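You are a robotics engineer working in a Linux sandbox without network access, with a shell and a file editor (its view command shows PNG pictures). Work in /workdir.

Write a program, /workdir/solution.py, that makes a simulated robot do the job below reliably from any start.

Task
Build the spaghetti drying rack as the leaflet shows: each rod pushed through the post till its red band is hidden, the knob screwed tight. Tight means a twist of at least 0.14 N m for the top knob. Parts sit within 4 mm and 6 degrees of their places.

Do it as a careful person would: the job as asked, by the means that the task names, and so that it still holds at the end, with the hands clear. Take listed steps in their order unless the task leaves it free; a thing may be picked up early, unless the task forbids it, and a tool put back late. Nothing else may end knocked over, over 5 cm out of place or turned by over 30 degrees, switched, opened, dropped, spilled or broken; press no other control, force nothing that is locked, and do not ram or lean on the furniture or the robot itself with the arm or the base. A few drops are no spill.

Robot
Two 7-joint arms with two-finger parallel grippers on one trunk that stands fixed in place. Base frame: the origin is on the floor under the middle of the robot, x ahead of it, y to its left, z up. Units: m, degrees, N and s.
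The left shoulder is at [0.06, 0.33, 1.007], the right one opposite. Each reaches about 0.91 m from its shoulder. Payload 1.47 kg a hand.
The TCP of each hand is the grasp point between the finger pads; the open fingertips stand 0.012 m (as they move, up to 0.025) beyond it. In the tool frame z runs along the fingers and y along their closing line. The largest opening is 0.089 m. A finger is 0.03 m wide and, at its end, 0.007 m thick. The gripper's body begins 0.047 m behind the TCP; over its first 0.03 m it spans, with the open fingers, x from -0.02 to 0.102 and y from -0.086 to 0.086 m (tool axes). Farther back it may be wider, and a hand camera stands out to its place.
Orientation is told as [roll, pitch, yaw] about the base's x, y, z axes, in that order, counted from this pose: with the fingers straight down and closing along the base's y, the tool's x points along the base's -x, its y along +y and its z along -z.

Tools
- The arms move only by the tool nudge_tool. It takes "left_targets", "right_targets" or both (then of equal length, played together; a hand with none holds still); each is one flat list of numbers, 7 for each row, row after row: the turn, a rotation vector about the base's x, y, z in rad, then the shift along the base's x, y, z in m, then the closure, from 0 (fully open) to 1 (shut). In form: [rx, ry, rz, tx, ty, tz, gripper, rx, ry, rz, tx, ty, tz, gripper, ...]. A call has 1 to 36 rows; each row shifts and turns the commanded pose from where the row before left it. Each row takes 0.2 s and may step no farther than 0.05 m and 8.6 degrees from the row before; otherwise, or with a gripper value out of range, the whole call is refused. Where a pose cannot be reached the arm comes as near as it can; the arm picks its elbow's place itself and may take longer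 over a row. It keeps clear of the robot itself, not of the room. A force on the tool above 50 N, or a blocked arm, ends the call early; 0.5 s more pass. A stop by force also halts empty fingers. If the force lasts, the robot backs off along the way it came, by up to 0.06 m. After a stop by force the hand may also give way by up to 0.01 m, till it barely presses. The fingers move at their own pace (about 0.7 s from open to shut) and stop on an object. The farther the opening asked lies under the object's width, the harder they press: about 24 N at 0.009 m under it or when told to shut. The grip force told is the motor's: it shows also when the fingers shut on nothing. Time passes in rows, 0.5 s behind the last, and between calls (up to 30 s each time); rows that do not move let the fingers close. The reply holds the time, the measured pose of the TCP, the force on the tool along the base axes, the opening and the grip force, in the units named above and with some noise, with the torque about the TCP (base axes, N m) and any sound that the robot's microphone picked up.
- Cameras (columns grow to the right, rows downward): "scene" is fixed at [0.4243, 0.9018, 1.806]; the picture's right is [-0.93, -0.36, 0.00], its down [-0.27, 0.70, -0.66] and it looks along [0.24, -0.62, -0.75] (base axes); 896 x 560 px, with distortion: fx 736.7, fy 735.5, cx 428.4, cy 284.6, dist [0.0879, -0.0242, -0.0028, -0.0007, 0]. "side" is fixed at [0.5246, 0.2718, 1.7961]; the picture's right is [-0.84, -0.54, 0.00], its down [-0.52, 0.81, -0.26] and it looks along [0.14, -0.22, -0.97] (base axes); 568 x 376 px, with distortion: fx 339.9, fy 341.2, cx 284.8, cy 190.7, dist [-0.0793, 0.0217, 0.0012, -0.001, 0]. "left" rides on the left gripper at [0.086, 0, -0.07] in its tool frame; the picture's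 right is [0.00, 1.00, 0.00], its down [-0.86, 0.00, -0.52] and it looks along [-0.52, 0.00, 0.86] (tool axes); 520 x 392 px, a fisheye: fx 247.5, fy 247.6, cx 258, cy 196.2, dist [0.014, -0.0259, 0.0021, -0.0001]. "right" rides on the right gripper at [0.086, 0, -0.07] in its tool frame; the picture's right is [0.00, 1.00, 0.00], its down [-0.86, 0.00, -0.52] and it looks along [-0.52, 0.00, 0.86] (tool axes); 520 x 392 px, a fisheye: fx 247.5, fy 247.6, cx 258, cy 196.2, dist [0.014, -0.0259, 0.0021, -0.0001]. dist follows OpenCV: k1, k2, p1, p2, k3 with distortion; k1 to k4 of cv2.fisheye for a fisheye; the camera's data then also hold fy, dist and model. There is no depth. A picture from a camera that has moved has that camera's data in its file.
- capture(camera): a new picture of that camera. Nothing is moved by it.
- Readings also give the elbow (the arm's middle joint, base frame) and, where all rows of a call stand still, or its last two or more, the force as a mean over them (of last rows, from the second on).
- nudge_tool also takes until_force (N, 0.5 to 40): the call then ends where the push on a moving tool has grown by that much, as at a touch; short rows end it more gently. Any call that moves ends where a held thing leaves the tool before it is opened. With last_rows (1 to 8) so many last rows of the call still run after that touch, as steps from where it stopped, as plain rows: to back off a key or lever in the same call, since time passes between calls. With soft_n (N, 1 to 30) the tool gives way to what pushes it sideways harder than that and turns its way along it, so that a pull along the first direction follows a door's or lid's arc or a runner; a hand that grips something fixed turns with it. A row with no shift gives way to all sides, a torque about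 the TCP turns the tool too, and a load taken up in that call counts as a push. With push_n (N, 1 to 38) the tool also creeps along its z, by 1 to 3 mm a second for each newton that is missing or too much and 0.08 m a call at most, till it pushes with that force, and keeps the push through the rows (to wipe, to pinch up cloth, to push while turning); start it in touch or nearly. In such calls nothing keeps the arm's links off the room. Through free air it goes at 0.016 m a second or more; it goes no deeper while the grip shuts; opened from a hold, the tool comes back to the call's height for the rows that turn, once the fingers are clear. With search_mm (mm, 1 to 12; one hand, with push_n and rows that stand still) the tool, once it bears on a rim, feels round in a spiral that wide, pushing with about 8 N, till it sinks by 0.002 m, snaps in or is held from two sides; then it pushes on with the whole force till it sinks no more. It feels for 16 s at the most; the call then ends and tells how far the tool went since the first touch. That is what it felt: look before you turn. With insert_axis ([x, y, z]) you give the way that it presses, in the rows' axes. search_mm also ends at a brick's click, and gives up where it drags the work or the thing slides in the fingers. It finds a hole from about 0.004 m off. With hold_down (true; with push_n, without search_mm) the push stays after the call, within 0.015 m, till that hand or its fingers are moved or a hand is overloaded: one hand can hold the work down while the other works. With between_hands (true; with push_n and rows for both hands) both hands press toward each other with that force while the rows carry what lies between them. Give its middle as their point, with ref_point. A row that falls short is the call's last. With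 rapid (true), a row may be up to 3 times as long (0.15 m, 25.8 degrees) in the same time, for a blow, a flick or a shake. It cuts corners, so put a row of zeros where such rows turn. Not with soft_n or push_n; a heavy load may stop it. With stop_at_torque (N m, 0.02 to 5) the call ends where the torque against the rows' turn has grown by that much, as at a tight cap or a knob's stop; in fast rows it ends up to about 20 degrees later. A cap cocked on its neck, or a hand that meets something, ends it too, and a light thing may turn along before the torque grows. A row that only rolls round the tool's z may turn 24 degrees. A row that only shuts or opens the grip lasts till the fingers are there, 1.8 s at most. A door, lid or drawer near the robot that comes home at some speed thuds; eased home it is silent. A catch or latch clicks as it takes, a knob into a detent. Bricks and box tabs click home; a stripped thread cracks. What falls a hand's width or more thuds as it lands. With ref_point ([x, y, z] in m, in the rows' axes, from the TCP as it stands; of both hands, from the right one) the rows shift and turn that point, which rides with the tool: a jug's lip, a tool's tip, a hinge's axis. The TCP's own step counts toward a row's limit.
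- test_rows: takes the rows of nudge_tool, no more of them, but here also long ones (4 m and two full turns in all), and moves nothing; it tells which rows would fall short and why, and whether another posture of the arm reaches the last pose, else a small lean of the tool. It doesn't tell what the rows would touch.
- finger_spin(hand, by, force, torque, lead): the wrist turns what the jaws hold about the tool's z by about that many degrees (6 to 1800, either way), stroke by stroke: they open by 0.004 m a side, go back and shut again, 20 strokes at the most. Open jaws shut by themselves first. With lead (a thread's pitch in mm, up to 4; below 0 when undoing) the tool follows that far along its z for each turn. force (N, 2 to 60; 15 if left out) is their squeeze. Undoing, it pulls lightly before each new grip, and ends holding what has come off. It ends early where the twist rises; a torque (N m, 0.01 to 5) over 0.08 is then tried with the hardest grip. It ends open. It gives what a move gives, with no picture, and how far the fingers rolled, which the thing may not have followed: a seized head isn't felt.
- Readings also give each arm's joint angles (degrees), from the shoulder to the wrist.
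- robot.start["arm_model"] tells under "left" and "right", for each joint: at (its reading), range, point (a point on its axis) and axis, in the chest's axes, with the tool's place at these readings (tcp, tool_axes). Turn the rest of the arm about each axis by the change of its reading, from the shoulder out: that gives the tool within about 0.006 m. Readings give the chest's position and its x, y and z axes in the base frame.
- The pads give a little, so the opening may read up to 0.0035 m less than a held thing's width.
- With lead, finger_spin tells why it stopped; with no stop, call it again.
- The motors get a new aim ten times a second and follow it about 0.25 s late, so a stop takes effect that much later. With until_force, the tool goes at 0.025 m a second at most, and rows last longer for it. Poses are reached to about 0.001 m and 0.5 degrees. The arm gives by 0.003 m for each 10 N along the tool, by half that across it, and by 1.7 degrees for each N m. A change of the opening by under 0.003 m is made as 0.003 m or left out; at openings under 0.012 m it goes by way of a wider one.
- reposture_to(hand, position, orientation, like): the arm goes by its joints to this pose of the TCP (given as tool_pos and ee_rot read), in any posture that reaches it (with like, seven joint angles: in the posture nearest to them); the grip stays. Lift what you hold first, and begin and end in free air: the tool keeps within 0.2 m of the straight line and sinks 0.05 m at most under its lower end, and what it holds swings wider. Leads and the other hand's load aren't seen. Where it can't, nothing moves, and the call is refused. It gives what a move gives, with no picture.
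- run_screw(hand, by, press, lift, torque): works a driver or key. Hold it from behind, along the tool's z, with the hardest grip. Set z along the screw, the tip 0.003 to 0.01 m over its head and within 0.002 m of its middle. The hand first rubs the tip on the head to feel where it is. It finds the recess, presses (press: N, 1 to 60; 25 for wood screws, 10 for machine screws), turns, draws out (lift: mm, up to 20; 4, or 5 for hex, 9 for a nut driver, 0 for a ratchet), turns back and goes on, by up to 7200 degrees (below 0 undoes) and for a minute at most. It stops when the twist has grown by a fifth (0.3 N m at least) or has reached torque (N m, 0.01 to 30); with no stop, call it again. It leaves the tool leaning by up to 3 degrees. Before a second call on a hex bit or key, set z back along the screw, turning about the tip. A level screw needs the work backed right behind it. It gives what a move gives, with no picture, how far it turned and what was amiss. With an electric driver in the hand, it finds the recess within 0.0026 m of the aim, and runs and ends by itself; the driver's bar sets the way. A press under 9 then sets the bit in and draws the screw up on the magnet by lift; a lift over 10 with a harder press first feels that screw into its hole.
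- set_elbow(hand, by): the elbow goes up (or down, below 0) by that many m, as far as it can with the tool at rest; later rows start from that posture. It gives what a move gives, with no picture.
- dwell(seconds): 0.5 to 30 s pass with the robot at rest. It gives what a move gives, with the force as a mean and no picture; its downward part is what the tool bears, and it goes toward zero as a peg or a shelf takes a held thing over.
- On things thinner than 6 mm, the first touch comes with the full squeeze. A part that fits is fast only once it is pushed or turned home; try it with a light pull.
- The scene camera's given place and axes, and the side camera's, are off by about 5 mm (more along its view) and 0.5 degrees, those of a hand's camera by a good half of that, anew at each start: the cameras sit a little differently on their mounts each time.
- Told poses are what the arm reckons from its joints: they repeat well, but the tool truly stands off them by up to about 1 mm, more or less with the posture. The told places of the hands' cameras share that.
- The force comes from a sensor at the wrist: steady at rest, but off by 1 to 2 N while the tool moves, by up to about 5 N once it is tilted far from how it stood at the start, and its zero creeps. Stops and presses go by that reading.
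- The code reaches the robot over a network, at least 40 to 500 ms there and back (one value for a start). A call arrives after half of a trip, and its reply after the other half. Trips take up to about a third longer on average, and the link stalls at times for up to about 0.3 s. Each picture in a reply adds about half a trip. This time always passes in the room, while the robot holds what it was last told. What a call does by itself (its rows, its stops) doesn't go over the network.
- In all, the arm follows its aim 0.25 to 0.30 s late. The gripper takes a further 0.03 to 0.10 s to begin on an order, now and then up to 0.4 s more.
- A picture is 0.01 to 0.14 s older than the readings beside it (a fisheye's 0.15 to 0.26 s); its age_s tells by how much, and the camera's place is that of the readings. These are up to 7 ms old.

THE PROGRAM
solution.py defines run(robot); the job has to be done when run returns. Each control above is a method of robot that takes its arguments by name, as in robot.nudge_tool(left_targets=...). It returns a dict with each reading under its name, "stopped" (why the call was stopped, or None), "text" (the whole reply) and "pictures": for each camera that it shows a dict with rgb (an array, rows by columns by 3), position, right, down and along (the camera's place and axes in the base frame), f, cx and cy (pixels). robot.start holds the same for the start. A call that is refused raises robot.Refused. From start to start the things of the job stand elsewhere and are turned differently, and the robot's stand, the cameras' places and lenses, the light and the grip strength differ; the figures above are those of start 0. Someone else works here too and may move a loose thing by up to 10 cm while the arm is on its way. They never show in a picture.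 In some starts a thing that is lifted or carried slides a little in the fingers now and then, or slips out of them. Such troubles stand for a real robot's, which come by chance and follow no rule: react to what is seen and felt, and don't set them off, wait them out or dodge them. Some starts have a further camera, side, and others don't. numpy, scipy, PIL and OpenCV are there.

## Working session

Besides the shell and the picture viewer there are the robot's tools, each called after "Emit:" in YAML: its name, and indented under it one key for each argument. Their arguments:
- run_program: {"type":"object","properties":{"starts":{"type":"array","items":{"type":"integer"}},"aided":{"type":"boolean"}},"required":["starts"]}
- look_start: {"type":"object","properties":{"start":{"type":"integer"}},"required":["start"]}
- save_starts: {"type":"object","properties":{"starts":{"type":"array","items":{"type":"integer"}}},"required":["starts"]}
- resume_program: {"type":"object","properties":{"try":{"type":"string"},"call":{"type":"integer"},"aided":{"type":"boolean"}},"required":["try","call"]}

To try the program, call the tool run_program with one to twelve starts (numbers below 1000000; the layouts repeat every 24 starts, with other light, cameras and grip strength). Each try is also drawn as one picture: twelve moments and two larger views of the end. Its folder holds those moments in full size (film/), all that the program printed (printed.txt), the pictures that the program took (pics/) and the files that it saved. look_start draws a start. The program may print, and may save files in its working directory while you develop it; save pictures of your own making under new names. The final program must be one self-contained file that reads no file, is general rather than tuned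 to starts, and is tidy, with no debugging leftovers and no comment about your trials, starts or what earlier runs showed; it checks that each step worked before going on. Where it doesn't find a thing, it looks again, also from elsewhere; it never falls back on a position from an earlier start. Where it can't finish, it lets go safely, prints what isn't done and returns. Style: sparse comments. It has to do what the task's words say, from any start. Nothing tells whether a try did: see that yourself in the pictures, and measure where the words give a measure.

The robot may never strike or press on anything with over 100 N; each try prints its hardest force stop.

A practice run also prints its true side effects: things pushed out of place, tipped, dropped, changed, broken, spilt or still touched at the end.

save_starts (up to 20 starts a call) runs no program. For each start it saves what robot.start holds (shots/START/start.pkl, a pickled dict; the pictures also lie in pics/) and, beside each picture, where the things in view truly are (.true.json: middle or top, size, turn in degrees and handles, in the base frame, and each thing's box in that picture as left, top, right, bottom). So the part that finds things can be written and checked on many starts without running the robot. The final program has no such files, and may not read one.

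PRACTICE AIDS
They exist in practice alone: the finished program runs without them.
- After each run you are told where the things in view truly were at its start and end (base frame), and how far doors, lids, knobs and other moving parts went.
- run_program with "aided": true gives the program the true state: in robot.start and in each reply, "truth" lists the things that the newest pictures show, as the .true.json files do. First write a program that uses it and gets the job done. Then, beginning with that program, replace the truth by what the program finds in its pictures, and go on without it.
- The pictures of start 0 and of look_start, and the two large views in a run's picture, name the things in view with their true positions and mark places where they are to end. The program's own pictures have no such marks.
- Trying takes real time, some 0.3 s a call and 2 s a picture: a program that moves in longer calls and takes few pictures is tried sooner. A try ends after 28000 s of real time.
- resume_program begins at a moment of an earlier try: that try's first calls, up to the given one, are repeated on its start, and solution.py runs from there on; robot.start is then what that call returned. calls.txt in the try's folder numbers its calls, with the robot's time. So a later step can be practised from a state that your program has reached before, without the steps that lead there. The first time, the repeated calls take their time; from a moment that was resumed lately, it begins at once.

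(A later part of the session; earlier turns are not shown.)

```bash
cd /workdir; cat src/g_job.py
```

```text
# ---------------------------------------------------------------- the job

BUILD_YAW, ROD_HEADING, ROD_TILT, ROD_GRIP = 45, 80, 58, 0.07
KNOB_GRIP, TIGHT = 0.04, 0.14
SEATED_POST, STANDING_FOOT = give(2, (1, 1, 3)), give((3, 3, 0.3), (0.1, 0.1, 3))


def facing(place, held, heading):
    """The tool pose that brings a round part to its place with the camera towards heading."""
    tool = place @ inv(held)
    return turn(place[:3, 2], heading - azimuth(tool[:3, 0]), place[:3, 3]) @ tool


def foot_grasps(foot, offsets=(0.045, 0.07, 0.09)):
    grasps = [(turn(EZ, flip) @ hand_at((-offset, 0, FOOT_H - 0.002), 0, tilt), offset * 400 + tilt)
              for offset in offsets for tilt in (0, 25, 45) for flip in (0, 180)]
    grasps.sort(key=lambda g: g[1] + 0.05 * abs(azimuth((foot.pose @ g[0])[:3, 0])))
    return [grasp for grasp, _ in grasps]


def axis_grasp(body, height, sense, tilt, depth):
    """A grasp across a lying round part, in the part's frame."""
    point = apply(body.pose, (0, 0, height))
    slope = np.degrees(np.arcsin(sense * body.axis[2]))
    return inv(body.pose) @ hand_at(point, azimuth(sense * body.axis), tilt + slope, depth)


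class Job(Workshop):
    def __init__(self, robot):
        super().__init__(robot)
        self.base = self.post = self.threaded = self.knob = None
        self.tight = False

    def part(self, kind):
        body = next((b for b in self.loose if isinstance(b.shape, kind)), None)
        if body is None:
            raise Failed(f'the {kind.name} is not in sight')
        return body

    def add(self, body):
        if body in self.loose:
            self.loose.remove(body)
        self.built.append(body)
        return body

    def fit_rack(self, views, reach=3):
        """Follows the feet and the post, which has some play in them."""
        bodies = [body for body in (self.base, self.post) if body]
        fit(views, bodies, [STANDING_FOOT, SEATED_POST][:len(bodies)], self.bodies, reach)
        if max(body.score for body in bodies) < 0.5:
            raise Failed('the rack is not where it was')

    def choose_site(self):
        """A place where the feet can turn and both hands reach the post."""
        room, inset = self.room([b for b in self.loose if isinstance(b.shape, (LowerFoot, Knob))])
        distance = norm((GRID - self.chains[LEFT].shoulder)[..., :2], axis=-1)
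        cost = (0.5 * distance + 10 * np.maximum(SWEEP + 0.008 - room, 0) + np.maximum(SWEEP + 0.03 - room, 0)
                + 3 * np.maximum(0.11 - inset, 0) + 8 * np.maximum(distance - 0.605, 0) + (inset < 0.06))
        for i in np.argsort(cost[::2, ::2], axis=None)[:400:4]:
            site = GRID[::2, ::2].reshape(-1, 3)[i] + self.table * EZ
            top = site + (FOOT_H + POST_H) * EZ
            if (self.reaches(LEFT, hand_at(top + 0.07 * EZ, 0))
                    and self.reaches(RIGHT, hand_at(top - ROD_GRIP * bearing(ROD_HEADING), ROD_HEADING, ROD_TILT))):
                self.site = site
                return
        raise Failed('there is no room to build the rack')

    def knob_moves(self, knob):
        """Ways to pick the knob up and set it down, those that leave it most upright first."""
        lies, moves = abs(knob.axis[2]) < 0.7, []
        headings = sorted(wrap(azimuth(knob.axis) + np.arange(0, 360, 90)), key=abs) if lies else (0, -35, 35, -70, 70)
        spots = self.spots(knob, 0.04, knob.middle - (0.1, 0, 0) * (knob.middle[0] > 0.65))[:12]
        for heading in headings:
            slope = np.degrees(np.arctan2(knob.axis @ bearing(heading), -knob.axis[2]))
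            by_ends = abs(knob.axis @ bearing(heading + 90)) > 0.7
            for tip in (0,) if by_ends else (wrap(180 - slope), 90, -90, 0):
                for tilt in (0, -27, 63, 30, 50):
                    rise = 0 if by_ends else round(-np.cos(np.radians(slope + tip)))
                    if -30 < tilt + tip < 68:
                        grasp = inv(knob.pose) @ hand_at(knob.middle, heading, tilt, 0.0184) @ shift(x=0.003)
                        ends = (60, -60) if by_ends else (0, -40, 40)
                        places = [hand_at(spot + 0.0185 * EZ, end, tilt + tip, 0.0184) @ shift(x=0.003) @ inv(grasp)
                                  for spot in spots for end in ends]
                        moves.append((-rise, abs(heading) + abs(tip) / 2, (grasp, 0.06, places)))
        return [move for *_, move in sorted(moves, key=lambda move: move[:2])]

    def knob_grasp(self, knob):
        grasps = [inv(knob.pose) @ hand_at(knob.at + KNOB_GRIP * EZ, heading) for heading in (0, -40, 40, -80, 80)]
        return next((grasp for grasp in grasps if self.can_take(LEFT, knob, grasp, 0.056)), None)

    def ready_knob(self):
        """Stands the knob upright, clear of the rack and within the left hand's reach."""
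        for _ in range(5):
            knob = self.part(Knob)
            hand = LEFT if knob.middle[1] > 0 else RIGHT
            self.make_way(hand)
            views = self.close_views(hand, knob.middle, 2, depth=0.1)
            seen = knob_at(views, knob.middle, [b for b in self.bodies if b is not knob]) if views else knob
            if seen.score < 0.55:
                raise Failed('the knob is not where it was')
            knob.pose = seen.pose
            if abs(knob.axis[2]) > 0.7:
                knob.pose = frame(knob.middle) @ turn(EX, 0 if knob.axis[2] > 0 else 180) @ shift(z=-KNOB_H / 2)
            clear = norm((knob.at - self.site)[:2]) > SWEEP + KNOB_R + 0.008 or self.post
            if knob.axis[2] > 0.7 and clear and self.knob_grasp(knob) is not None:
                return knob
            self.carry(knob, self.knob_moves(knob), (hand, RIGHT if hand == LEFT else LEFT))
        raise Failed('the knob does not stand upright')

    def bring(self, body, grasps, opening, hand):
        """Lays a long part down where that hand can take it, pointing away from the robot."""
        near, places = np.array([0.66, 1.2 * HOME[hand][1, 3]]), []
        for yaw in (0, 30, -30, 60, -60, 90, -90):
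            level = turn(np.cross(body.axis, EZ), -np.degrees(np.arcsin(body.axis[2])))
            for spot in self.spots(body, 0.04, near, along(bearing(yaw), 0.12, 0.03))[:3]:
                for way in (0,) if isinstance(body.shape, Post) else (0, 180):
                    rot = (turn(EZ, yaw + way - azimuth(body.axis)) @ level @ body.pose)[:3, :3]
                    place = frame(spot + body.shape.rests * EZ, rot) @ shift(z=-body.shape.middle)
                    places.append((norm(spot[:2] - near) + abs(yaw) / 400, place))
        places = [place for _, place in sorted(places, key=lambda entry: entry[0])]
        self.carry(body, [(grasp, opening, places) for grasp in grasps], (hand, RIGHT if hand == LEFT else LEFT))

    def lay_lower_foot(self):
        if self.site is None:
            self.choose_site()
        knob = next((b for b in self.loose if isinstance(b.shape, Knob)), None)
        if knob and (knob.axis[2] < 0.7 or norm((knob.at - self.site)[:2]) < SWEEP + KNOB_R + 0.008):
            self.ready_knob()
        foot = self.part(LowerFoot)
        options = []
        for grasp in foot_grasps(foot):
            places = [upright(self.site, BUILD_YAW + flip) for flip in (0, 180)]
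            options.append((grasp, 0.066, sorted(places, key=lambda p: abs(azimuth((p @ grasp)[:3, 0])))))
        hand = self.carry(foot, options)
        fit([self.look(hand)], [foot], [give((4, 4, 1), (0.1, 0.1, 4))], self.bodies, reach=5)
        if foot.score < 0.6:
            raise Failed('the lower foot does not lie where it should')
        self.base = self.add(foot)

    def lower_in(self, body, seat, depth, point, views):
        """Lowers a held part by depth into the seat that seat() gives; True once it is down."""
        hand = body.hand
        for n, offset in enumerate(((0, 0), (0, 0), (1, 0), (-1, 0), (0, 1), (0, -1), (1, 1), (-1, -1))):
            self.go(hand, shift(z=depth + 0.005) @ seat() @ inv(body.pose), speed=0.06)
            pictures = views()
            self.check_hold(body, pictures)
            self.fit_rack(pictures, reach=2)
            goal = seat() @ shift(*np.multiply(offset, 0.0009)) @ inv(body.pose)
            self.go(hand, shift(z=depth + 0.003) @ goal, speed=0.04)
            self.home_in(hand, shift(z=depth + 0.003) @ goal, apply(body.pose, point), within=0.0003, free=EZ)
            self.feel(hand, (0, 0, -depth - 0.008), 6, step=0.002)
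            if self.width(hand) < 0.006:
                raise Failed(f'the {body.shape.name} slipped out')
            if body.world(self.tools())[2, 3] - seat()[2, 3] < 0.35 * depth:
                return
            self.go(hand, shift(z=0.006) @ self.tool(hand), speed=0.04)
        raise Failed(f'the {body.shape.name} does not go in')

    def cross_upper_foot(self):
        foot = self.part(UpperFoot)
        grasp = next((g for g in foot_grasps(foot, (0.045, 0.065)) if self.can_take(LEFT, foot, g, 0.062)), None)
        if grasp is None:
            return self.bring(foot, foot_grasps(foot), 0.062, LEFT)
        self.make_way(LEFT)
        self.take(LEFT, foot, grasp, 0.062)
        flip = min((90, -90), key=lambda a: abs(azimuth((self.base.pose @ turn(EZ, a) @ grasp)[:3, 0])))

        def seat():
            return self.base.pose @ turn(EZ, flip)

        self.travel(LEFT, shift(z=0.05) @ seat() @ inv(foot.pose))
        self.fit_rack([self.look(LEFT)], reach=5)
        self.lower_in(foot, seat, FOOT_H / 2, (0, 0, 0), lambda: [self.look(LEFT)])
        self.let_go(foot)
        self.go(LEFT, shift(z=0.08) @ self.aim[LEFT], speed=0.12)
        self.loose.remove(foot)
        if not self.see_cross([self.look(LEFT)]):
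            raise Failed('the feet are not joined')

    def see_cross(self, views):
        cross = Body(Cross(), self.base.pose)
        fit(views, [cross], [STANDING_FOOT], reach=3)
        if cross.score > 0.72:
            self.base, self.built = cross, [cross]
        return self.base is cross

    def turn_cross(self, degrees):
        """Turns the joined feet on the table by the upper one."""
        grasps = [self.base.pose @ turn(EZ, a) @ hand_at((-0.05, 0, FOOT_H - 0.002), 0) for a in (90, -90)]
        start = min(grasps, key=lambda g: abs(wrap(azimuth(g[:3, 0]) + degrees / 2 + 20)))
        self.make_way(LEFT)
        self.grip(LEFT, 0.066)
        self.travel(LEFT, shift(z=0.05) @ start)
        self.feel(LEFT, (0, 0, -0.05), 4)
        self.grip(LEFT)
        turns = [turn(EZ, a, self.base.at) for a in np.linspace(0, degrees, int(abs(degrees) / 4) + 2)[1:]]
        self.play(LEFT, [t @ start for t in turns + turns[-1:] * 2])
        self.base.pose = turns[-1] @ self.base.pose
        self.grip(LEFT, 0.066)
        self.go(LEFT, shift(z=0.08) @ self.aim[LEFT], speed=0.12)
        self.fit_rack([self.look(LEFT)], reach=8)

    def stand_post(self):
        post = self.part(Post)
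        grasps = [axis_grasp(post, height, 1, 0, 0.01) for height in (0.12, 0.1, 0.08)]
        grasp = next((g for g in grasps if self.can_take(LEFT, post, g, 0.056)), None)
        if grasp is None or abs(azimuth(post.axis)) > 100:
            grasps = [axis_grasp(post, 0.14 - sense * offset, sense, tilt, 0.012)
                      for offset in (0, 0.06) for tilt in (0, 25, 45) for sense in (1, -1)]
            return self.bring(post, grasps, 0.056, LEFT)
        need = wrap(BUILD_YAW - 90 - azimuth((self.base.pose @ grasp)[:3, 2]), 180)
        if abs(need) > 22:
            return self.turn_cross(need)
        self.make_way(LEFT)
        self.take(LEFT, post, grasp, 0.056)
        flip = min((0, 180), key=lambda a: abs(azimuth((self.base.pose @ turn(EZ, a) @ grasp)[:3, 2]) + 45))

        def seat():
            return self.base.pose @ shift(z=FOOT_H) @ turn(EZ, flip)

        self.travel(LEFT, shift(z=0.065) @ seat() @ inv(post.pose))
        self.travel(RIGHT, hand_at(self.base.at + 0.075 * EZ - 0.14 * bearing(50), 50, 68))
        self.fit_rack([self.look(hand) for hand in HANDS], reach=5)
        self.lower_in(post, seat, TENON_H, (0, 0, -TENON_H), lambda: [self.look(hand) for hand in HANDS])
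        self.let_go(post)
        self.grip(LEFT, 0.07)
        self.withdraw(LEFT)
        self.loose.remove(post)
        seen = self.see_post([self.look(hand) for hand in HANDS])
        if not seen:
            self.loose.append(post)
            raise Failed('the post does not stand in the feet')
        for hand in (RIGHT, LEFT):
            self.go_home(hand)

    def see_post(self, views):
        seat = self.base.pose @ shift(z=FOOT_H)
        post = Body(Post(seated=True), seat)
        fit(views, [post], [give((1, 1, 3), (1.5, 1.5, 3))], [self.base], reach=5)
        if post.score > 0.55 and angle(post.axis, EZ) < 4 and norm(post.at - seat[:3, 3]) < 0.004:
            self.post = self.add(post)
        return self.post is post

    def over_post(self, heading, height):
        return hand_at(apply(self.post.pose, (0, 0, POST_H)) + height * EZ, heading)

    def turn_rack(self, degrees, heading):
        """Turns the rack by the top of its post, and ends holding that with the camera towards heading."""
        self.grip(LEFT, 0.06)
        if norm(self.aim[LEFT][:3, 3] - self.over_post(0, 0)[:3, 3]) > 0.02:
            self.travel(LEFT, self.over_post(heading - degrees, 0.05))
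            self.fit_rack([self.look(LEFT)], reach=5)
        self.go(LEFT, self.over_post(heading - degrees, 0.008), speed=0.08)
        self.fit_rack([self.look(LEFT)])
        self.go(LEFT, self.over_post(heading - degrees, 0.008), speed=0.05)
        if not Post.grips[0] < self.grip(LEFT) < Post.grips[1]:
            raise Failed('the fingers missed the post')
        self.spin_rack(degrees)

    def spin_rack(self, degrees):
        top, start = apply(self.post.pose, (0, 0, POST_H)), self.aim[LEFT]
        turns = [turn(EZ, a, top) for a in np.linspace(0, degrees, int(abs(degrees) / 3) + 2)[1:]]
        if not self.play(LEFT, [t @ start for t in turns + turns[-1:] * 2]):
            raise Failed('the rack does not turn')
        views, before = [self.look(LEFT)], self.post.pose
        tries = [Body(self.post.shape, turn(EZ, share * degrees, top) @ before) for share in (1, 0.85, 0.7)]
        for post in tries:
            fit(views, [post], [give(2, (1, 1, 6))], [self.base], reach=3)
        self.post.pose = best_of(tries).pose
        turned = wrap(azimuth(self.post.pose[:3, 0]) - azimuth(before[:3, 0]))
        for body in self.built:
            if body is not self.post:
                body.pose = turn(EZ, turned, self.base.at) @ body.pose
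        self.fit_rack(views, reach=6)

    def hole(self, k):
        pose = self.post.pose @ hole_frame(k)
        return pose if pose[:3, 2] @ bearing(ROD_HEADING) > 0 else pose @ turn(EY, 180)

    def present_hole(self, k):
        for _ in range(5):
            need = wrap(ROD_HEADING - azimuth(self.hole(k)[:3, 2]))
            if abs(need) < 6 and self.closure[LEFT] == 1:
                return
            step = np.clip(need, -45, 45)
            self.turn_rack(step, ROD_HEADING)
        raise Failed('the rack does not turn')

    def rod_grasp(self, rod, offset=ROD_GRIP):
        under = np.clip(rod.at[2] - self.table - 0.002, 0.004, 0.008)
        depth = 0.025 + (0.015 * np.sin(np.radians(ROD_TILT)) - under) / np.cos(np.radians(ROD_TILT))
        return axis_grasp(rod, -offset, 1, ROD_TILT, depth)

    def push_rod(self):
        k, rods = self.post.shape.filled, [b for b in self.loose if isinstance(b.shape, Rod)]
        if self.threaded:
            return self.centre_rod()
        if not rods:
            raise Failed('no loose rod is in sight')
        for rod in rods:
            if rod.axis @ bearing(20) < 0:
                rod.pose = rod.pose @ turn(EY, 180)
        rods.sort(key=lambda rod: -rod.at[1])
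        self.present_hole(k)
        rod = next((rod for rod in rods if self.can_take(RIGHT, rod, self.rod_grasp(rod), 0.02)), None)
        if rod is None:
            grasps = [axis_grasp(rods[0], -sense * offset, sense, tilt, 0.021 + 0.016 * np.tan(np.radians(tilt)))
                      for offset in (0, 0.05, 0.1) for tilt in (0, 30, 50) for sense in (1, -1)]
            self.make_way(RIGHT)
            return self.bring(rods[0], grasps, 0.02, RIGHT)
        self.take(RIGHT, rod, self.rod_grasp(rod), 0.02)

        def short_by(distance, offset=(0, 0)):
            return self.hole(k) @ shift(*offset, -distance) @ inv(rod.pose)

        entry = ROD_L / 2 + POST_R
        self.travel(RIGHT, short_by(entry + 0.03))
        self.sight_rod(rod, 4)
        for offset in ((0, 0), (0, 0), (0, 0.002), (0, -0.002), (0.002, 0), (-0.002, 0)):
            self.go(RIGHT, short_by(entry + 0.006), speed=0.06)
            self.sight_rod(rod, 2)
            way, start = self.hole(k)[:3, 2], short_by(entry + 0.004, offset)
            self.go(RIGHT, start, speed=0.04)
            self.home_in(RIGHT, start, apply(rod.pose, (0, 0, ROD_L / 2)), within=0.0006, free=way)
            self.feel(RIGHT, way * 0.016, 4, step=0.002)
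            if (self.tool(RIGHT) - start)[:3, 3] @ way > 0.011:
                return self.slide_rod(rod)
            self.go(RIGHT, frame(-0.01 * way) @ self.tool(RIGHT), speed=0.04)
        raise Failed('the rod does not go into its hole')

    def sight_rod(self, rod, reach):
        view = self.look(RIGHT)
        self.check_hold(rod, [view])
        self.fit_rack([view], reach)

    def slide_rod(self, rod):
        """Slides a held rod along its hole until the band is in the post, lets go and measures it."""
        k = self.post.shape.filled
        way = self.hole(k)[:3, 2]
        try:
            for short in (0.025, 0.0):
                left = (self.hole(k) - rod.world(self.tools()))[:3, 3] @ way
                if short and left > short:
                    self.feel(RIGHT, way * (left - short), 20, step=0.005)
                    self.sight_rod(rod, 2)
                elif not short:
                    self.feel(RIGHT, way * left, 20, step=0.005)
        finally:
            self.let_go(rod)
            self.loose.remove(rod)
            self.go(RIGHT, frame(-0.03 * way + 0.04 * EZ) @ self.aim[RIGHT], speed=0.08)
        self.go(RIGHT, frame(-0.08 * way) @ self.aim[RIGHT])
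        if not self.see_rod([self.look(RIGHT)]):
            raise Failed('the rod is not in its hole')
        if not self.threaded:
            self.go_home(RIGHT)

    def see_rod(self, views):
        """Looks for a rod in the lowest empty hole, which counts as filled once the band is inside."""
        k = self.post.shape.filled
        if self.threaded:
            self.built.remove(self.threaded)
        self.threaded = None
        self.fit_rack(views)
        rod = Body(Rod(), self.hole(k))
        slide(views, rod, along(EZ, 0.12, 0.001), self.bodies)
        fit(views, [rod], [give((1, 1, 4), (2, 2, 0.1))], self.bodies)
        off = apply(inv(self.hole(k)), rod.at)[2]
        print(f'  rod {k} off {off * 1e3:.1f} {rod.score:.2f}')
        if rod.score > 0.55 and abs(off) < 0.0016:
            self.post.shape = Post(k + 1, seated=True)
        elif rod.score > 0.55:
            self.threaded = self.add(rod)
        return rod.score > 0.55

    def centre_rod(self):
        rod, k = self.threaded, self.post.shape.filled
        self.present_hole(k)
        off = apply(inv(self.hole(k)), rod.at)[2]
        rod.pose = self.hole(k) @ shift(z=off)
        grasp = self.rod_grasp(rod, min(ROD_GRIP + max(off, 0), 0.115))
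        self.grip(RIGHT, 0.024)
        self.travel(RIGHT, shift(z=0.04) @ rod.pose @ grasp)
        fit([self.look(RIGHT)], [rod], [give((1, 1, 3), (2, 2, 0.1))], self.bodies)
        self.go(RIGHT, shift(z=0.02) @ rod.pose @ grasp, speed=0.06)
        self.feel(RIGHT, (0, 0, -0.02), 3)
        self.came_from[RIGHT] = rod.pose, 0.02
        if not Rod.grips[0] < self.grip(RIGHT) < Rod.grips[1]:
            raise Failed('the fingers missed the rod')
        self.built.remove(rod)
        self.loose.append(rod)
        rod.pose, rod.hand, self.threaded = inv(self.tool(RIGHT)) @ rod.pose, RIGHT, None
        self.slide_rod(rod)

    def side_view(self):
        top = apply(self.post.pose, (0, 0, POST_H))
        return hand_at(top - 0.19 * bearing(ROD_HEADING) - 0.04 * EZ, ROD_HEADING, 98)

    def set_knob(self):
        need = wrap(ROD_HEADING - azimuth(self.base.axis), 180)
        if abs(need) > 15:
            if self.closure[LEFT] < 1:
                self.turn_rack(0, ROD_HEADING)
            self.spin_rack(need - 180 * (need > 40))
        self.grip(LEFT, 0.06)
        self.withdraw(LEFT)
        self.go_home(LEFT)
        knob = self.ready_knob()
        self.take(LEFT, knob, self.knob_grasp(knob), 0.056)

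        def above(height, offset=(0, 0)):
            return facing(self.post.pose @ shift(*offset, POST_H + height), knob.pose, 0)

        self.travel(LEFT, above(STUD_H + 0.018))
        self.travel(RIGHT, self.side_view())
        for offset in ((0, 0), (0, 0), (0.0015, 0), (-0.0015, 0), (0, 0.0015), (0, -0.0015), None):
            if offset is None:
                raise Failed('the knob does not go on its stud')
            for reach in (4, 2):
                views = [self.look(hand) for hand in HANDS]
                self.check_hold(knob, views)
                self.fit_rack(views, reach)
                self.go(LEFT, above(STUD_H + 0.004, offset), speed=0.05)
            self.home_in(LEFT, above(STUD_H + 0.004, offset), knob.at, within=0.0003, free=EZ)
            self.feel(LEFT, (0, 0, -0.014), 4, step=0.002)
            views = [self.look(hand) for hand in HANDS]
            self.check_hold(knob, views)
            mouth = apply(inv(self.post.pose), knob.world(self.tools())[:3, 3]) - POST_H * EZ
            print('mouth', np.round(mouth * 1e3, 1))
            if mouth[2] < STUD_H - 0.003:
                break
            self.go(LEFT, above(STUD_H + 0.008), speed=0.05)
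        self.let_go(knob)
        self.knob = self.add(knob)

    def tighten_knob(self):
        outward = self.base.axis * np.sign(self.base.axis @ bearing(ROD_HEADING + 180))
        hold = hand_at(self.base.at + 0.112 * outward + 0.02 * EZ, azimuth(-outward), 58, 0.022)
        self.grip(RIGHT, 0.07)
        self.travel(RIGHT, frame(0.06 * outward + 0.03 * EZ) @ hold)
        self.go(RIGHT, frame(0.06 * outward + 0.004 * EZ) @ hold, hold, speed=0.08)
        if not Cross.grips[0] < self.grip(RIGHT) < Cross.grips[1]:
            raise Failed('the fingers missed the foot')
        for _ in range(8):
            now = self.tool(LEFT)
            height = now[2, 3] - apply(self.post.pose, (0, 0, POST_H))[2]
            self.aim[LEFT] = now
            self.go(LEFT, self.over_post(azimuth(now[:3, 0]), max(height, KNOB_GRIP)), speed=0.04)
            self.call('finger_spin', hand=LEFT, by=720, lead=1.0, torque=1.5 * TIGHT)
            twisted = 'twist' in self.text and 'rose' in self.text
            if twisted:
                break
        self.aim[LEFT], self.closure[LEFT] = self.tool(LEFT), 1 - self.width(LEFT) / OPEN
        self.grip(LEFT, 0.056)
        self.grip(RIGHT, 0.07)
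        self.go(RIGHT, frame(0.07 * outward + 0.004 * EZ) @ self.aim[RIGHT], speed=0.08)
        self.go(LEFT, shift(z=0.03) @ self.aim[LEFT], speed=0.08)
        self.travel(RIGHT, self.side_view())
        rise = self.see_knob([self.look(RIGHT)])
        self.tight = twisted and rise < 0.002
        if not self.tight:
            raise Failed('the knob is not screwed down')

    def see_knob(self, views):
        """How far the knob stands above the post's top, if it is on the stud."""
        if self.knob:
            self.built.remove(self.knob)
        knob = Body(Knob(), self.post.pose @ shift(z=POST_H + 0.003))
        fit(views, [self.post], [SEATED_POST], self.bodies + [knob])
        fit(views, [knob], [give((2, 2, 5), (2, 2, 0.1))], self.bodies, reach=5)
        rise = apply(inv(self.post.pose), knob.at)[2] - POST_H
        print('  rise', round(rise * 1e3, 1), knob.score)
        self.knob = self.add(knob) if knob.score > 0.5 and rise < STUD_H else None
        return rise if self.knob else np.inf

    def survey(self, thorough):
        """Finds out afresh how far the rack is built and where the other parts lie."""
        views = [self.look(camera) for camera in (*HANDS, 'scene')]
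        if thorough:
            for hand in HANDS:
                views += self.close_views(hand, np.array([0.68, HOME[hand][1, 3], self.table]), 2, depth=0.22)
                self.go_home(hand)
        self.loose = []
        if self.base:
            self.find_rack(views)
        if self.base and isinstance(self.base.shape, LowerFoot):
            self.see_cross(views)
        elif self.base and not self.post:
            self.see_post(views)
        elif self.post and self.post.shape.filled < RODS:
            self.see_rod(views)
        elif self.post:
            self.see_knob(views)
        done = (self.base, self.base and isinstance(self.base.shape, Cross), self.post, self.knob)
        self.find_loose(views, [kind() for kind, built in zip((LowerFoot, UpperFoot, Post, Knob), done) if not built])

    def find_rack(self, views):
        try:
            self.fit_rack(views, reach=8)
        except Failed:
            found = isinstance(self.base.shape, Cross) and find_bars(views, self.table, [self.base.shape], [])
            if not found:
                self.base = self.post = self.threaded = self.knob = None
                self.built = []
                return
            move = found[0].pose @ inv(self.base.pose)
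            for body in self.built:
                body.pose = move @ body.pose
            self.site = self.base.at

    def next_step(self):
        if self.bare is None:
            return 'finding the parts', self.first_look
        if not self.base:
            return 'the lower foot', self.lay_lower_foot
        if isinstance(self.base.shape, LowerFoot):
            return 'the upper foot', self.cross_upper_foot
        if not self.post:
            return 'the post', self.stand_post
        if self.post.shape.filled < RODS:
            return f'rod {self.post.shape.filled + 1}', self.push_rod
        if not self.knob:
            return 'the knob', self.set_knob
        return ('tightening the knob', self.tighten_knob) if not self.tight else (None, None)

    def clear_hands(self):
        for hand in (RIGHT, LEFT):
            try:
                self.free_hand(hand)
            except Failed as trouble:
                print(f'Clearing the hands: {trouble}.')

    def build(self):
        """Works through the leaflet; after a step that failed it frees the hands and looks again."""
        tries, troubles = {}, 0
        while True:
            name, step = self.next_step()
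            tries[name] = tries.get(name, 0) + 1
            if step is None or tries[name] > 7:
                return name
            print('STEP', name, self.reading['time_s'])
            try:
                step()
                troubles = 0
            except Failed as trouble:
                print(f'Trouble with {name}: {trouble}.')
                troubles += 1
                self.clear_hands()
                try:
                    if self.bare is not None:
                        self.survey(thorough=troubles > 1)
                except Failed as trouble:
                    print(f'Looking again: {trouble}.')


def run(robot):
    job = Job(robot)
    try:
        left = job.build()
    finally:
        job.clear_hands()
    print(f'Not done: {left} and what follows it.' if left else 'The rack is built and the knob is tight.')
```

```bash
cd /workdir; cat src/a_geom.py src/b_shapes.py src/c_fit.py
```

```text
"""Builds the spaghetti drying rack in the leaflet's order: feet, post, rods from the bottom up, knob."""
import cv2
import numpy as np
from numpy.linalg import inv, norm
from scipy.spatial.transform import Rotation

FOOT_L, FOOT_W, FOOT_H = 0.26, 0.046, 0.028
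NOTCH_W, MORTISE_L, MORTISE_W = 0.047, 0.023, 0.015
POST_R, POST_H, STUD_H = 0.018, 0.285, 0.012
TENON_L, TENON_W, TENON_H = 0.022, 0.014, 0.0265
HOLE_R, HOLE_0, HOLE_PITCH, HOLE_YAW, HOLE_TURN, RODS = 0.007, 0.098, 0.021, -80, 20, 9
ROD_R, ROD_L, BAND_L = 0.006, 0.26, 0.03
KNOB_R, BORE_R, KNOB_H = 0.0168, 0.003, 0.037
KNOB_PROFILE = [(0.013, 0.0), (0.013, 0.015), (KNOB_R, 0.0185), (KNOB_R, 0.032), (0.012, KNOB_H)]
EX, EY, EZ = np.eye(3)


class Failed(Exception):
    """A step did not work."""


# ---------------------------------------------------------------- geometry

def unit(v):
    v = np.asarray(v, float)
    return v / np.maximum(norm(v, axis=-1, keepdims=True), 1e-12)


def frame(p=(0, 0, 0), rot=None):
    pose = np.eye(4)
    pose[:3, 3] = p
    if rot is not None:
        pose[:3, :3] = rot
    return pose


def shift(x=0.0, y=0.0, z=0.0):
    return frame((x, y, z))


def turn(axis, degrees, about=(0, 0, 0)):
    rot = Rotation.from_rotvec(unit(axis) * np.radians(degrees)).as_matrix()
    return frame(about - rot @ np.asarray(about, float), rot)


def twist(v):
    return frame(v[:3], Rotation.from_rotvec(v[3:]).as_matrix())


def untwist(pose):
    return np.r_[pose[:3, 3], Rotation.from_matrix(pose[:3, :3]).as_rotvec()]


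def apply(pose, points):
    return np.asarray(points, float) @ pose[:3, :3].T + pose[:3, 3]


def step_between(a, b):
    """Shift and rotation vector, both in base axes, from pose a to pose b."""
    return np.r_[b[:3, 3] - a[:3, 3], Rotation.from_matrix(b[:3, :3] @ a[:3, :3].T).as_rotvec()]


def stepped(pose, step):
    return frame(pose[:3, 3] + step[:3], Rotation.from_rotvec(step[3:]).as_matrix() @ pose[:3, :3])


def wrap(degrees, period=360.0):
    return (degrees + period / 2) % period - period / 2


def azimuth(v):
    return float(np.degrees(np.arctan2(v[1], v[0])))


def bearing(degrees):
    return np.array([np.cos(np.radians(degrees)), np.sin(np.radians(degrees)), 0.0])


def angle(a, b):
    return float(np.degrees(np.arccos(np.clip(unit(a) @ unit(b), -1, 1))))


def upright(p, yaw):
    return frame(p) @ turn(EZ, yaw)


def lying(p, yaw):
    """Frame with z level along yaw and y up."""
    return upright(p, yaw) @ frame(rot=np.array([EY, EZ, EX]).T)


def hand_at(p, heading, tilt=0.0, depth=0.0):
    """Tool pose with the camera towards heading, the fingers tilted that way, and p depth beyond the TCP."""
    return upright(p, heading) @ turn(EY, -tilt) @ turn(EX, 180) @ shift(z=-depth)


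def tip_reach(width):
    """How far the fingertips stand beyond the TCP."""
    return np.sqrt(0.055 ** 2 - (width / 2 - 0.009) ** 2) - 0.030


def hole_frame(k):
    """Hole k in the post's frame; z runs through the hole and y up the post."""
    return lying((0, 0, HOLE_0 + k * HOLE_PITCH), HOLE_YAW + k * HOLE_TURN)


# ---------------------------------------------------------------- part outlines
# An outline holds rows of: point, tangent, direction off the part, and colour weights that fall in that direction.

WOOD, RED, PALE, ANY = (1, 0, -1), (1, -1.4, 0.4), (0.3, 0.5, 0.2), (0, 0, 0)


def outline(points, tangents, outward, colour, keep):
    columns = [np.broadcast_to(np.asarray(c, float), points.shape) for c in (points, tangents, outward, colour)]
    return np.hstack(columns)[keep]


def corner_edge(points, tangents, n1, n2, eye, colour=WOOD, crease=ANY):
    """The visible part of a convex edge between faces with normals n1 and n2."""
    sight = unit(eye - points)
    f1, f2 = (sight * n1).sum(1), (sight * n2).sum(1)
    front, back = np.maximum(f1, f2), np.minimum(f1, f2)
    keep = (front > 0.12) & ((back < 0.01) | (back > 0.17))
    outward = np.where((back < 0.01)[:, None], np.add(n1, n2), n2)
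    return outline(points, tangents, outward, np.where((back < 0.01)[:, None], colour, crease), keep)


def straight_edge(a, b, n1, n2, eye, n, **colours):
    a, b = np.asarray(a, float), np.asarray(b, float)
    return corner_edge(np.linspace(a, b, n + 2)[1:-1], unit(b - a), n1, n2, eye, **colours)


def circle(r, z, n):
    t = np.arange(n) * 2 * np.pi / n
    radial = np.c_[np.cos(t), np.sin(t), 0 * t]
    return radial * r + z * EZ, np.cross(EZ, radial), radial


def rim(r, z, side, eye, n, **colours):
    points, tangents, radial = circle(r, z, n)
    return corner_edge(points, tangents, side * EZ, radial, eye, **colours)


def flanks(r, heights, eye, colour=WOOD):
    half = np.degrees(np.arccos(min(r / max(norm(eye[:2]), 1e-9), 1)))
    sides = [bearing(azimuth(eye) + s * half) for s in (-1, 1)]
    keep = np.full(len(heights), half > 30)
    return np.vstack([outline(r * side + np.outer(heights, EZ), EZ, side, colour, keep) for side in sides])


def mortise(x, y, z, eye):
    dark = dict(colour=PALE, crease=PALE)
    edges = []
    for s in (-1, 1):
        edges.append(straight_edge((s * x, -y, z), (s * x, y, z), EZ, -s * EX, eye, 8, **dark))
        edges.append(straight_edge((-x, s * y, z), (x, s * y, z), EZ, -s * EY, eye, 8, **dark))
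    return np.vstack(edges)


def bar_edges(inner, eye):
    x, y, z = FOOT_L / 2, FOOT_W / 2, FOOT_H
    edges = []
    for s in (-1, 1):
        edges.append(straight_edge((s * x, -y, z), (s * x, y, z), EZ, s * EX, eye, 10, crease=PALE))
        for t in (-1, 1):
            edges.append(straight_edge((s * inner, t * y, z), (s * x, t * y, z), EZ, t * EY, eye, 16, crease=PALE))
            edges.append(straight_edge((s * x, t * y, 0.006), (s * x, t * y, z), s * EX, t * EY, eye, 3))
    return np.vstack(edges)


def box(centre, half, pose=np.eye(4)):
    return pose @ frame(centre), np.asarray(half, float)


def round_bar(r, z0, z1):
    return [box((0, 0, (z0 + z1) / 2), (0.82 * r, 0.5 * r, (z1 - z0) / 2), turn(EZ, a)) for a in (0, 60, 120)]


class LowerFoot:
    """Origin under its middle, x along it."""
    name, colour, axis, middle = 'lower foot', WOOD, EX, FOOT_H / 2
    rests, grips = FOOT_H / 2, (0.041, 0.049)
    solids = [box((s * 0.077, 0, 0.014), (0.052, 0.022, 0.013)) for s in (-1, 1)]

    def edges(self, eye):
        x, y, z = NOTCH_W / 2, FOOT_W / 2, FOOT_H / 2
        edges = [bar_edges(x, eye), mortise(MORTISE_L / 2, MORTISE_W / 2, z, eye)]
        for s in (-1, 1):
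            edges.append(straight_edge((s * x, -y, 2 * z), (s * x, y, 2 * z), EZ, -s * EX, eye, 10,
                                       colour=PALE, crease=PALE))
            if eye[1] * s < y:
                edges.append(straight_edge((-x, s * y, z), (x, s * y, z), EZ, s * EY, eye, 8))
        return np.vstack(edges)


class UpperFoot:
    name, colour, axis, middle = 'upper foot', WOOD, EX, FOOT_H / 2
    rests, grips = FOOT_H / 2, (0.041, 0.049)
    solids = [box((0, 0, 0.014), (0.129, 0.022, 0.013))]

    def edges(self, eye):
        return np.vstack([bar_edges(0.0, eye), mortise(MORTISE_W / 2, MORTISE_L / 2, FOOT_H, eye)])


class Cross:
    """Both feet joined, in the lower foot's frame."""
    name, colour, axis, middle = 'feet', WOOD, EX, FOOT_H / 2
    rests, grips = FOOT_H / 2, (0.041, 0.049)
    solids = [box((0, 0, 0.014), (0.129, 0.022, 0.013), turn(EZ, a)) for a in (0, 90)]

    def edges(self, eye):
        across = turn(EZ, 90)
        return np.vstack([bar_edges(FOOT_W / 2, eye), moved(bar_edges(FOOT_W / 2, apply(inv(across), eye)), across),
                          mortise(MORTISE_L / 2, MORTISE_W / 2, FOOT_H, eye)])


class Post:
    """Origin at the shoulder, z towards the stud, x along the tenon's long side."""
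    name, colour, axis, middle = 'post', WOOD, EZ, 0.134
    rests, grips = POST_R, (0.031, 0.039)

    def __init__(self, filled=0, seated=False):
        self.filled, self.seated = filled, seated
        self.solids = round_bar(POST_R, 0.001, POST_H - 0.001) + [box((0, 0, POST_H + 0.006), (0.002, 0.002, 0.006))]
        if seated:
            self.solids += [box((0, 0, 0), (0.007, 0.006, ROD_L / 2), hole_frame(k)) for k in range(filled)]
        else:
            self.solids.append(box((0, 0, -0.013), (0.01, 0.006, 0.0125)))

    def edges(self, eye):
        edges = [flanks(POST_R, np.linspace(0.008, POST_H - 0.004, 44), eye), rim(POST_R, POST_H, 1, eye, 28)]
        t = np.arange(16) * np.pi / 8
        x, y = HOLE_R * np.cos(t), HOLE_R * np.sin(t)
        mouth = np.c_[x, y, np.sqrt(POST_R ** 2 - x ** 2)]
        tangents = unit(np.roll(mouth, -1, 0) - np.roll(mouth, 1, 0))
        normals = unit(mouth * (1, 0, 1))
        for k in range(self.filled, RODS):
            pose = hole_frame(k)
            if pose[:3, 2] @ eye < 0:
                pose = pose @ turn(EY, 180)
            facing = (unit(apply(inv(pose), eye) - mouth) * normals).sum(1) > 0.3
            edges.append(moved(outline(mouth, tangents, (0, 0, POST_R) - mouth, PALE, facing), pose))
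        if not self.seated:
            edges.append(rim(POST_R, 0, -1, eye, 28))
            x, y, z = TENON_L / 2, TENON_W / 2, 0.0005 - TENON_H
            for s in (-1, 1):
                edges.append(straight_edge((-x, s * (y - 0.0005), z), (x, s * (y - 0.0005), z), -EZ, s * EY, eye, 8))
                edges.append(straight_edge((s * (x - 0.0005), -y, z), (s * (x - 0.0005), y, z), -EZ, s * EX, eye, 5))
                edges += [straight_edge((s * x, t * y, z), (s * x, t * y, 0), s * EX, t * EY, eye, 8) for t in (-1, 1)]
        return np.vstack(edges)


class Rod:
    """Origin in its middle, z along it."""
    name, colour, axis, middle = 'rod', WOOD, EZ, 0.0
    rests, grips = ROD_R, (0.008, 0.014)
    solids = round_bar(ROD_R, 0.002 - ROD_L / 2, ROD_L / 2 - 0.002)

    def edges(self, eye):
        heights = np.linspace(0.02, ROD_L / 2 - 0.004, 18)
        edges = [flanks(ROD_R, np.r_[-heights, heights], eye), flanks(ROD_R, np.linspace(-0.01, 0.01, 4), eye, RED)]
        for s in (-1, 1):
            points, tangents, radial = circle(ROD_R, s * BAND_L / 2, 24)
            edges.append(outline(points, tangents, s * EZ, RED, (unit(eye - points) * radial).sum(1) > 0.3))
            edges.append(self.end(s, eye))
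        return np.vstack(edges)

    @staticmethod
    def end(s, eye):
        """The silhouette of a chamfered end."""
        sight = unit(eye - s * ROD_L / 2 * EZ)
        cone = abs(sight[2]) < 0.7
        points, tangents, radial = circle(ROD_R - 0.0017 * cone, s * (ROD_L / 2 - 0.0017 * (not cone)), 24)
        lean = radial @ unit(sight * (1, 1, 0))
        return outline(points, tangents, s * EZ, WOOD, (lean if s * sight[2] < 0 else -lean) > 0.6)


class Knob:
    """Origin at the bore's mouth, z towards the head."""
    name, colour, axis, middle = 'knob', RED, EZ, KNOB_H / 2
    rests, grips = KNOB_R, (0.022, 0.04)
    solids = round_bar(0.0125, 0.001, KNOB_H - 0.001) + round_bar(KNOB_R, 0.02, 0.031)

    def edges(self, eye):
        profile = np.array([(0, 0)] + KNOB_PROFILE + [(0, KNOB_H)])
        runs = unit(np.diff(profile, axis=0))
        points, tangents, radial = circle(BORE_R, 0, 12)
        edges = [outline(points, tangents, -radial, RED, unit(eye - points)[:, 2] < -0.4)]
        for (r, z), (r2, z2), before, after in zip(profile[1:], profile[2:], runs, runs[1:]):
            if before[0] * after[1] > before[1] * after[0]:
                points, tangents, radial = circle(r, z, 40)
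                n1, n2 = (run[1] * radial - run[0] * EZ for run in (before, after))
                f1, f2 = ((unit(eye - points) * n).sum(1) for n in (n1, n2))
                edges.append(outline(points, tangents, n1 + n2, RED, f1 * f2 < 0))
            level = (r + after[0] * (eye[2] - z) / max(after[1], 1e-9)) / max(norm(eye[:2]), 1e-9)
            for s in (-1, 1) * bool(abs(level) < 0.9):
                side = bearing(azimuth(eye) + s * np.degrees(np.arccos(level)))
                points = np.linspace(r * side + z * EZ, r2 * side + z2 * EZ, int((z2 - z) / 0.002) + 2)[1:-1]
                edges.append(outline(points, after[0] * side + after[1] * EZ, side, RED, slice(None)))
        return np.vstack(edges)


def moved(edges, pose):
    rot = pose[:3, :3].T
    return np.hstack([apply(pose, edges[:, :3]), edges[:, 3:6] @ rot, edges[:, 6:9] @ rot, edges[:, 9:]])


def placed(pose, solids):
    return [(pose @ at, half) for at, half in solids]


HAND_CAMERA = box((0.07, 0, -0.1), (0.034, 0.024, 0.053))


def gripper_solids(width):
    tip, y = tip_reach(width), width / 2
    solids = [box((0, 0, -0.108), (0.03, 0.053, 0.061)), box((0, 0, -0.2), (0.045, 0.045, 0.11))]
    for s in (-1, 1):
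        solids += [box((0, s * (y + 0.0035), tip - 0.02), (0.015, 0.0035, 0.02)),
                   box((0, s * (y + 0.005), tip - 0.03), (0.015, 0.005, 0.012)),
                   box((0, s * (y + 0.009), tip - 0.048), (0.015, 0.009, 0.009)),
                   box((0, s * (y + 0.013), tip - 0.064), (0.015, 0.015, 0.011)),
                   box((0, s * (y / 2 + 0.025), tip - 0.085), (0.017, y / 2 + 0.018, 0.012))]
    return solids


def gap(first, second):
    """A lower bound on the distance between two sets of boxes."""
    if not len(first) or not len(second):
        return np.inf
    a, b = np.broadcast_arrays(np.array([s[0] for s in first])[:, None], np.array([s[0] for s in second]))
    half_a, half_b = np.array([s[1] for s in first])[:, None, :, None], np.array([s[1] for s in second])[:, :, None]
    u, v = a[..., :3, :3], b[..., :3, :3]
    crosses = np.cross(u.swapaxes(2, 3)[:, :, :, None], v.swapaxes(2, 3)[:, :, None]).reshape(*a.shape[:2], 9, 3)
    axes = np.concatenate([u.swapaxes(2, 3), v.swapaxes(2, 3), unit(crosses)], 2)
    return float((abs(axes @ (b - a)[..., :3, 3:]) - abs(axes @ u) @ half_a - abs(axes @ v) @ half_b).max(2).min())


def first_hit(points, eye, solids):
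    """Where the line of sight to each point meets a box: under 1 before the point, over 1 behind it."""
    if not len(solids) or not len(points):
        return np.full(len(points), np.inf)
    poses, halves = np.array([s[0] for s in solids]), np.array([s[1] for s in solids])[:, None]
    origin = (eye - poses[:, :3, 3])[:, None] @ poses[:, :3, :3]
    sight = (points - eye) @ poses[:, :3, :3] + 1e-12
    a, b = (-halves - origin) / sight, (halves - origin) / sight
    enter, leave = np.minimum(a, b).max(2), np.maximum(a, b).min(2)
    return np.where((enter < leave) & (leave > 0), enter, np.inf).min(0)


def hidden(points, eye, solids):
    return first_hit(points, eye, solids) < 0.995

# ---------------------------------------------------------------- pictures and model fitting

class Body:
    """A shape with its pose: in the base frame, or in the tool frame of the hand that holds it."""

    def __init__(self, shape, pose, hand=None):
        self.shape, self.pose, self.hand = shape, pose, hand
        self.score = 0.0

    def world(self, tools):
        return self.pose if self.hand is None else tools[self.hand] @ self.pose

    def solids(self, tools):
        return placed(self.world(tools), self.shape.solids)

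    def pivot(self):
        """The frame, on the body, in which fits move it: its own, or the pads' if it is held."""
        return np.eye(4) if self.hand is None else inv(self.pose) @ shift(z=0.018)

    @property
    def at(self):
        return self.pose[:3, 3]

    @property
    def middle(self):
        return apply(self.pose, (0, 0, self.shape.middle))

    @property
    def axis(self):
        return self.pose[:3, :3] @ self.shape.axis


def solids_of(bodies, tools):
    return [solid for body in bodies for solid in body.solids(tools)]


class View:
    def __init__(self, camera, picture, tools, widths, mounts):
        self.camera, self.tools, self.widths, self.mounts = camera, tools, widths, mounts
        self.rgb = np.ascontiguousarray(picture['rgb'][..., :3])
        self.focal = np.array([picture['f'], picture.get('fy', picture['f'])])
        self.centre = np.array([picture['cx'], picture['cy']])
        self.dist = np.r_[picture.get('dist', []), np.zeros(5)]
        self.fisheye = picture.get('model') == 'fisheye'
        axes = np.array([picture['right'], picture['down'], picture['along']]).T
        self.told = frame(picture['position'], Rotation.from_matrix(axes).as_matrix())
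        self.solids = [(at, half + 0.002) for h in tools
                       for at, half in placed(tools[h], gripper_solids(widths[h]) + [HAND_CAMERA] * (h != camera))]
        self.image = self.rgb.astype(np.float32) * np.float32(170 / max(np.percentile(self.rgb[..., 0], 92), 60))

    @property
    def pose(self):
        return self.told @ twist(self.mounts.get(self.camera, np.zeros(6)))

    def lens(self, points):
        x, y, z = np.moveaxis(points, -1, 0)
        k = self.dist
        if self.fisheye:
            r = np.maximum(np.hypot(x, y), 1e-9)
            t = np.arctan2(r, z)
            t2 = np.minimum(t * t, 2.0)
            s = t * (1 + t2 * (k[0] + t2 * (k[1] + t2 * (k[2] + t2 * k[3])))) / r
            u, v = x * s, y * s
        else:
            x, y = x / np.maximum(z, 1e-3), y / np.maximum(z, 1e-3)
            r2 = np.minimum(x * x + y * y, 2.0)
            s = 1 + r2 * (k[0] + r2 * (k[1] + r2 * k[4]))
            u = x * s + 2 * k[2] * x * y + k[3] * (r2 + 2 * x * x)
            v = y * s + k[2] * (r2 + 2 * y * y) + 2 * k[3] * x * y
        return np.stack([u, v], -1) * self.focal + self.centre

    def project(self, points):
        return self.lens(apply(inv(self.pose), points))

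    def inside(self, px, margin=4):
        size = np.array(self.rgb.shape[1::-1])
        ok = ((px > margin) & (px < size - 1 - margin)).all(-1)
        return ok & (norm(px - self.centre, axis=-1) < 0.49 * size[0] - margin) if self.fisheye else ok

    def sample(self, px):
        px = px.astype(np.float32)
        return cv2.remap(self.image, px[..., 0], px[..., 1], cv2.INTER_CUBIC, borderMode=cv2.BORDER_REPLICATE)

    def edge_offsets(self, px, normal, colour, reach):
        """Offset along each normal to the best edge of the expected kind, and that edge's strength."""
        span = np.ceil(reach.max()) + 2
        s = np.arange(-span, span + 0.01, 0.5)
        line = px[:, None] + s[:, None] * normal[:, None]
        along = normal[:, None, ::-1] * (-1, 1)
        profile = sum(self.sample(line + o * along) for o in (-1, 0, 1)) / 3
        slope, s = profile[:, 3:] - profile[:, :-3], (s[3:] + s[:-3]) / 2
        size = norm(slope, axis=2)
        falls = (slope * colour[:, None]).sum(2) <= -0.04 * size * norm(colour, axis=1)[:, None]
        peaks = (size[:, 1:-1] >= size[:, 2:]) & (size[:, 1:-1] >= size[:, :-2]) & falls[:, 1:-1]
        far = abs(s[1:-1]) / reach[:, None]
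        merit = np.sqrt(size[:, 1:-1]) * peaks * np.exp(-0.5 * far ** 2) * (far < 1.4)
        rows, best = np.arange(len(px)), merit.argmax(1) + 1
        a, b, c = size[rows, best - 1], size[rows, best], size[rows, best + 1]
        offset = s[best] + np.clip(0.25 * (a - c) / np.minimum(a - 2 * b + c, -1e-6), -0.25, 0.25)
        return offset, b * (merit.max(1) > 0)


def trace(view, body, scene):
    """The body's visible edges: points in the camera's frame, colours, normals in the picture, slopes, worths."""
    world, camera = body.world(view.tools), view.pose
    local, eye = inv(camera) @ world, camera[:3, 3]
    edges = body.shape.edges(inv(local)[:3, 3])
    edges = edges[view.inside(view.lens(apply(local, edges[:, :3])))]
    points = apply(world, edges[:, :3])
    alike = first_hit(points, eye, solids_of([b for b in scene if b.shape.colour == body.shape.colour], view.tools))
    unlike = view.solids + solids_of([b for b in scene if b.shape.colour != body.shape.colour], view.tools)
    visible = (alike > 0.995) & ~hidden(points, eye, unlike)
    edges = edges[visible]
    faint = np.isfinite(alike[visible]) & (edges[:, 9:] == body.shape.colour).all(1)
    edges[faint, 9:] = ANY
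    seen = moved(edges, local)
    px = view.lens(seen[:, :3])
    slopes = np.stack([(view.lens(seen[:, :3] + 1e-5 * e) - px) / 1e-5 for e in np.eye(3)], -1)
    normal = unit(np.einsum('nij,nj->ni', slopes, seen[:, 3:6]))[:, ::-1] * (-1, 1)
    normal *= np.where(np.einsum('ni,nij,nj->n', normal, slopes, seen[:, 6:9]) < 0, -1, 1)[:, None]
    gradient = np.einsum('ni,nij->nj', normal, slopes)
    return seen[:, :3], edges[:, 9:], normal, gradient, np.where(faint, 0.25, 1.0)


def measure(view, body, scene, reach):
    """For the body's visible edges: pixel errors, search ranges, strengths, worths, and slopes for twists."""
    points, colour, normal, gradient, worth = trace(view, body, scene)
    if not len(points):
        return *np.zeros((4, 0)), *np.zeros((2, 0, 6))
    ranges = np.clip(np.hypot(reach * 1e-3 * norm(gradient, axis=1), 1.3), 0, 24)
    offset, strength = view.edge_offsets(view.lens(points), normal, colour, ranges)
    pivot = inv(view.pose) @ body.world(view.tools) @ body.pivot()
    own = gradient @ pivot[:3, :3]
    return (offset, ranges, np.clip((strength - 5) / 15, 0, 1), worth,
            np.hstack([own, np.cross(apply(inv(pivot), points), own)]),
            -np.hstack([gradient, np.cross(points, gradient)]))


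def slide(views, body, shifts, others=()):
    """Moves the body by the one of these shifts, in its own axes, at which its edges show best."""
    merit = np.zeros(len(shifts))
    for view in views:
        points, colour, normal, *_ = trace(view, body, [body] + [b for b in others if b is not body])
        if len(points):
            px = view.lens(points + (shifts @ (inv(view.pose) @ body.world(view.tools))[:3, :3].T)[:, None])
            fall = ((view.sample(px - 1.5 * normal) - view.sample(px + 1.5 * normal)) * colour).sum(2)
            merit += np.tanh(fall / 40).sum(1)
    body.pose = body.pose @ frame(shifts[merit.argmax()])
    return merit.max()


def along(axis, span, step=0.002):
    return np.outer(np.arange(-span, span + step / 2, step), axis)


def give(mm, degrees):
    """How far a fit may move a body along and about its own axes."""
    return np.r_[np.broadcast_to(mm, 3) * 1e-3, np.radians(np.broadcast_to(degrees, 3))]


MOUNT_GIVE = give(3, 0.35)


def fit(views, bodies, gives, others=(), reach=4.0, calibrate=()):
    """Fits the bodies' poses, and the mounts of the cameras named, to edges up to reach mm away."""
    sigma = np.concatenate(list(gives) + [MOUNT_GIVE] * len(calibrate))
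    scene, mounts = list(bodies) + [b for b in others if b not in bodies], views[0].mounts
    state = np.concatenate([np.zeros(6 * len(bodies))] + [mounts[c] for c in calibrate])
    for reach in (reach, 0.7 * reach, 0.45 * reach, min(0.25 * reach, 1.5), 0.6):
        found = []
        for i, body in enumerate(bodies):
            for view in views:
                *numbers, own, camera = measure(view, body, scene, reach)
                rows = np.zeros((len(own), len(sigma) // 6, 6))
                rows[:, i] = own
                if view.camera in calibrate:
                    rows[:, len(bodies) + calibrate.index(view.camera)] = camera
                found.append((*numbers, np.full(len(own), i), rows.reshape(len(own), len(sigma))))
        error, ranges, strength, worth, owner, slopes = map(np.concatenate, zip(*found))
        change = np.zeros(len(sigma))
        for scale in (1.0, 0.7, 0.5, 0.35, 0.35):
            w = strength * worth / (1 + ((error - slopes @ change) / (scale * ranges)) ** 2) ** 2
            information = slopes.T @ (w[:, None] * slopes) + np.diag(sigma ** -2.0)
            change = np.linalg.solve(information, slopes.T @ (w * error) - state / sigma ** 2)
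        state = state + change
        for body, step in zip(bodies, change.reshape(-1, 6)):
            body.pose = body.pose @ body.pivot() @ twist(step) @ inv(body.pivot())
        mounts.update(zip(calibrate, state.reshape(-1, 6)[len(bodies):]))
    good = worth * np.sqrt(strength) * np.exp(-0.5 * ((error - slopes @ change) / (0.6 * ranges)) ** 2)
    for i, body in enumerate(bodies):
        body.score = float(good[owner == i].sum() / max(worth[owner == i].sum(), 20))
```

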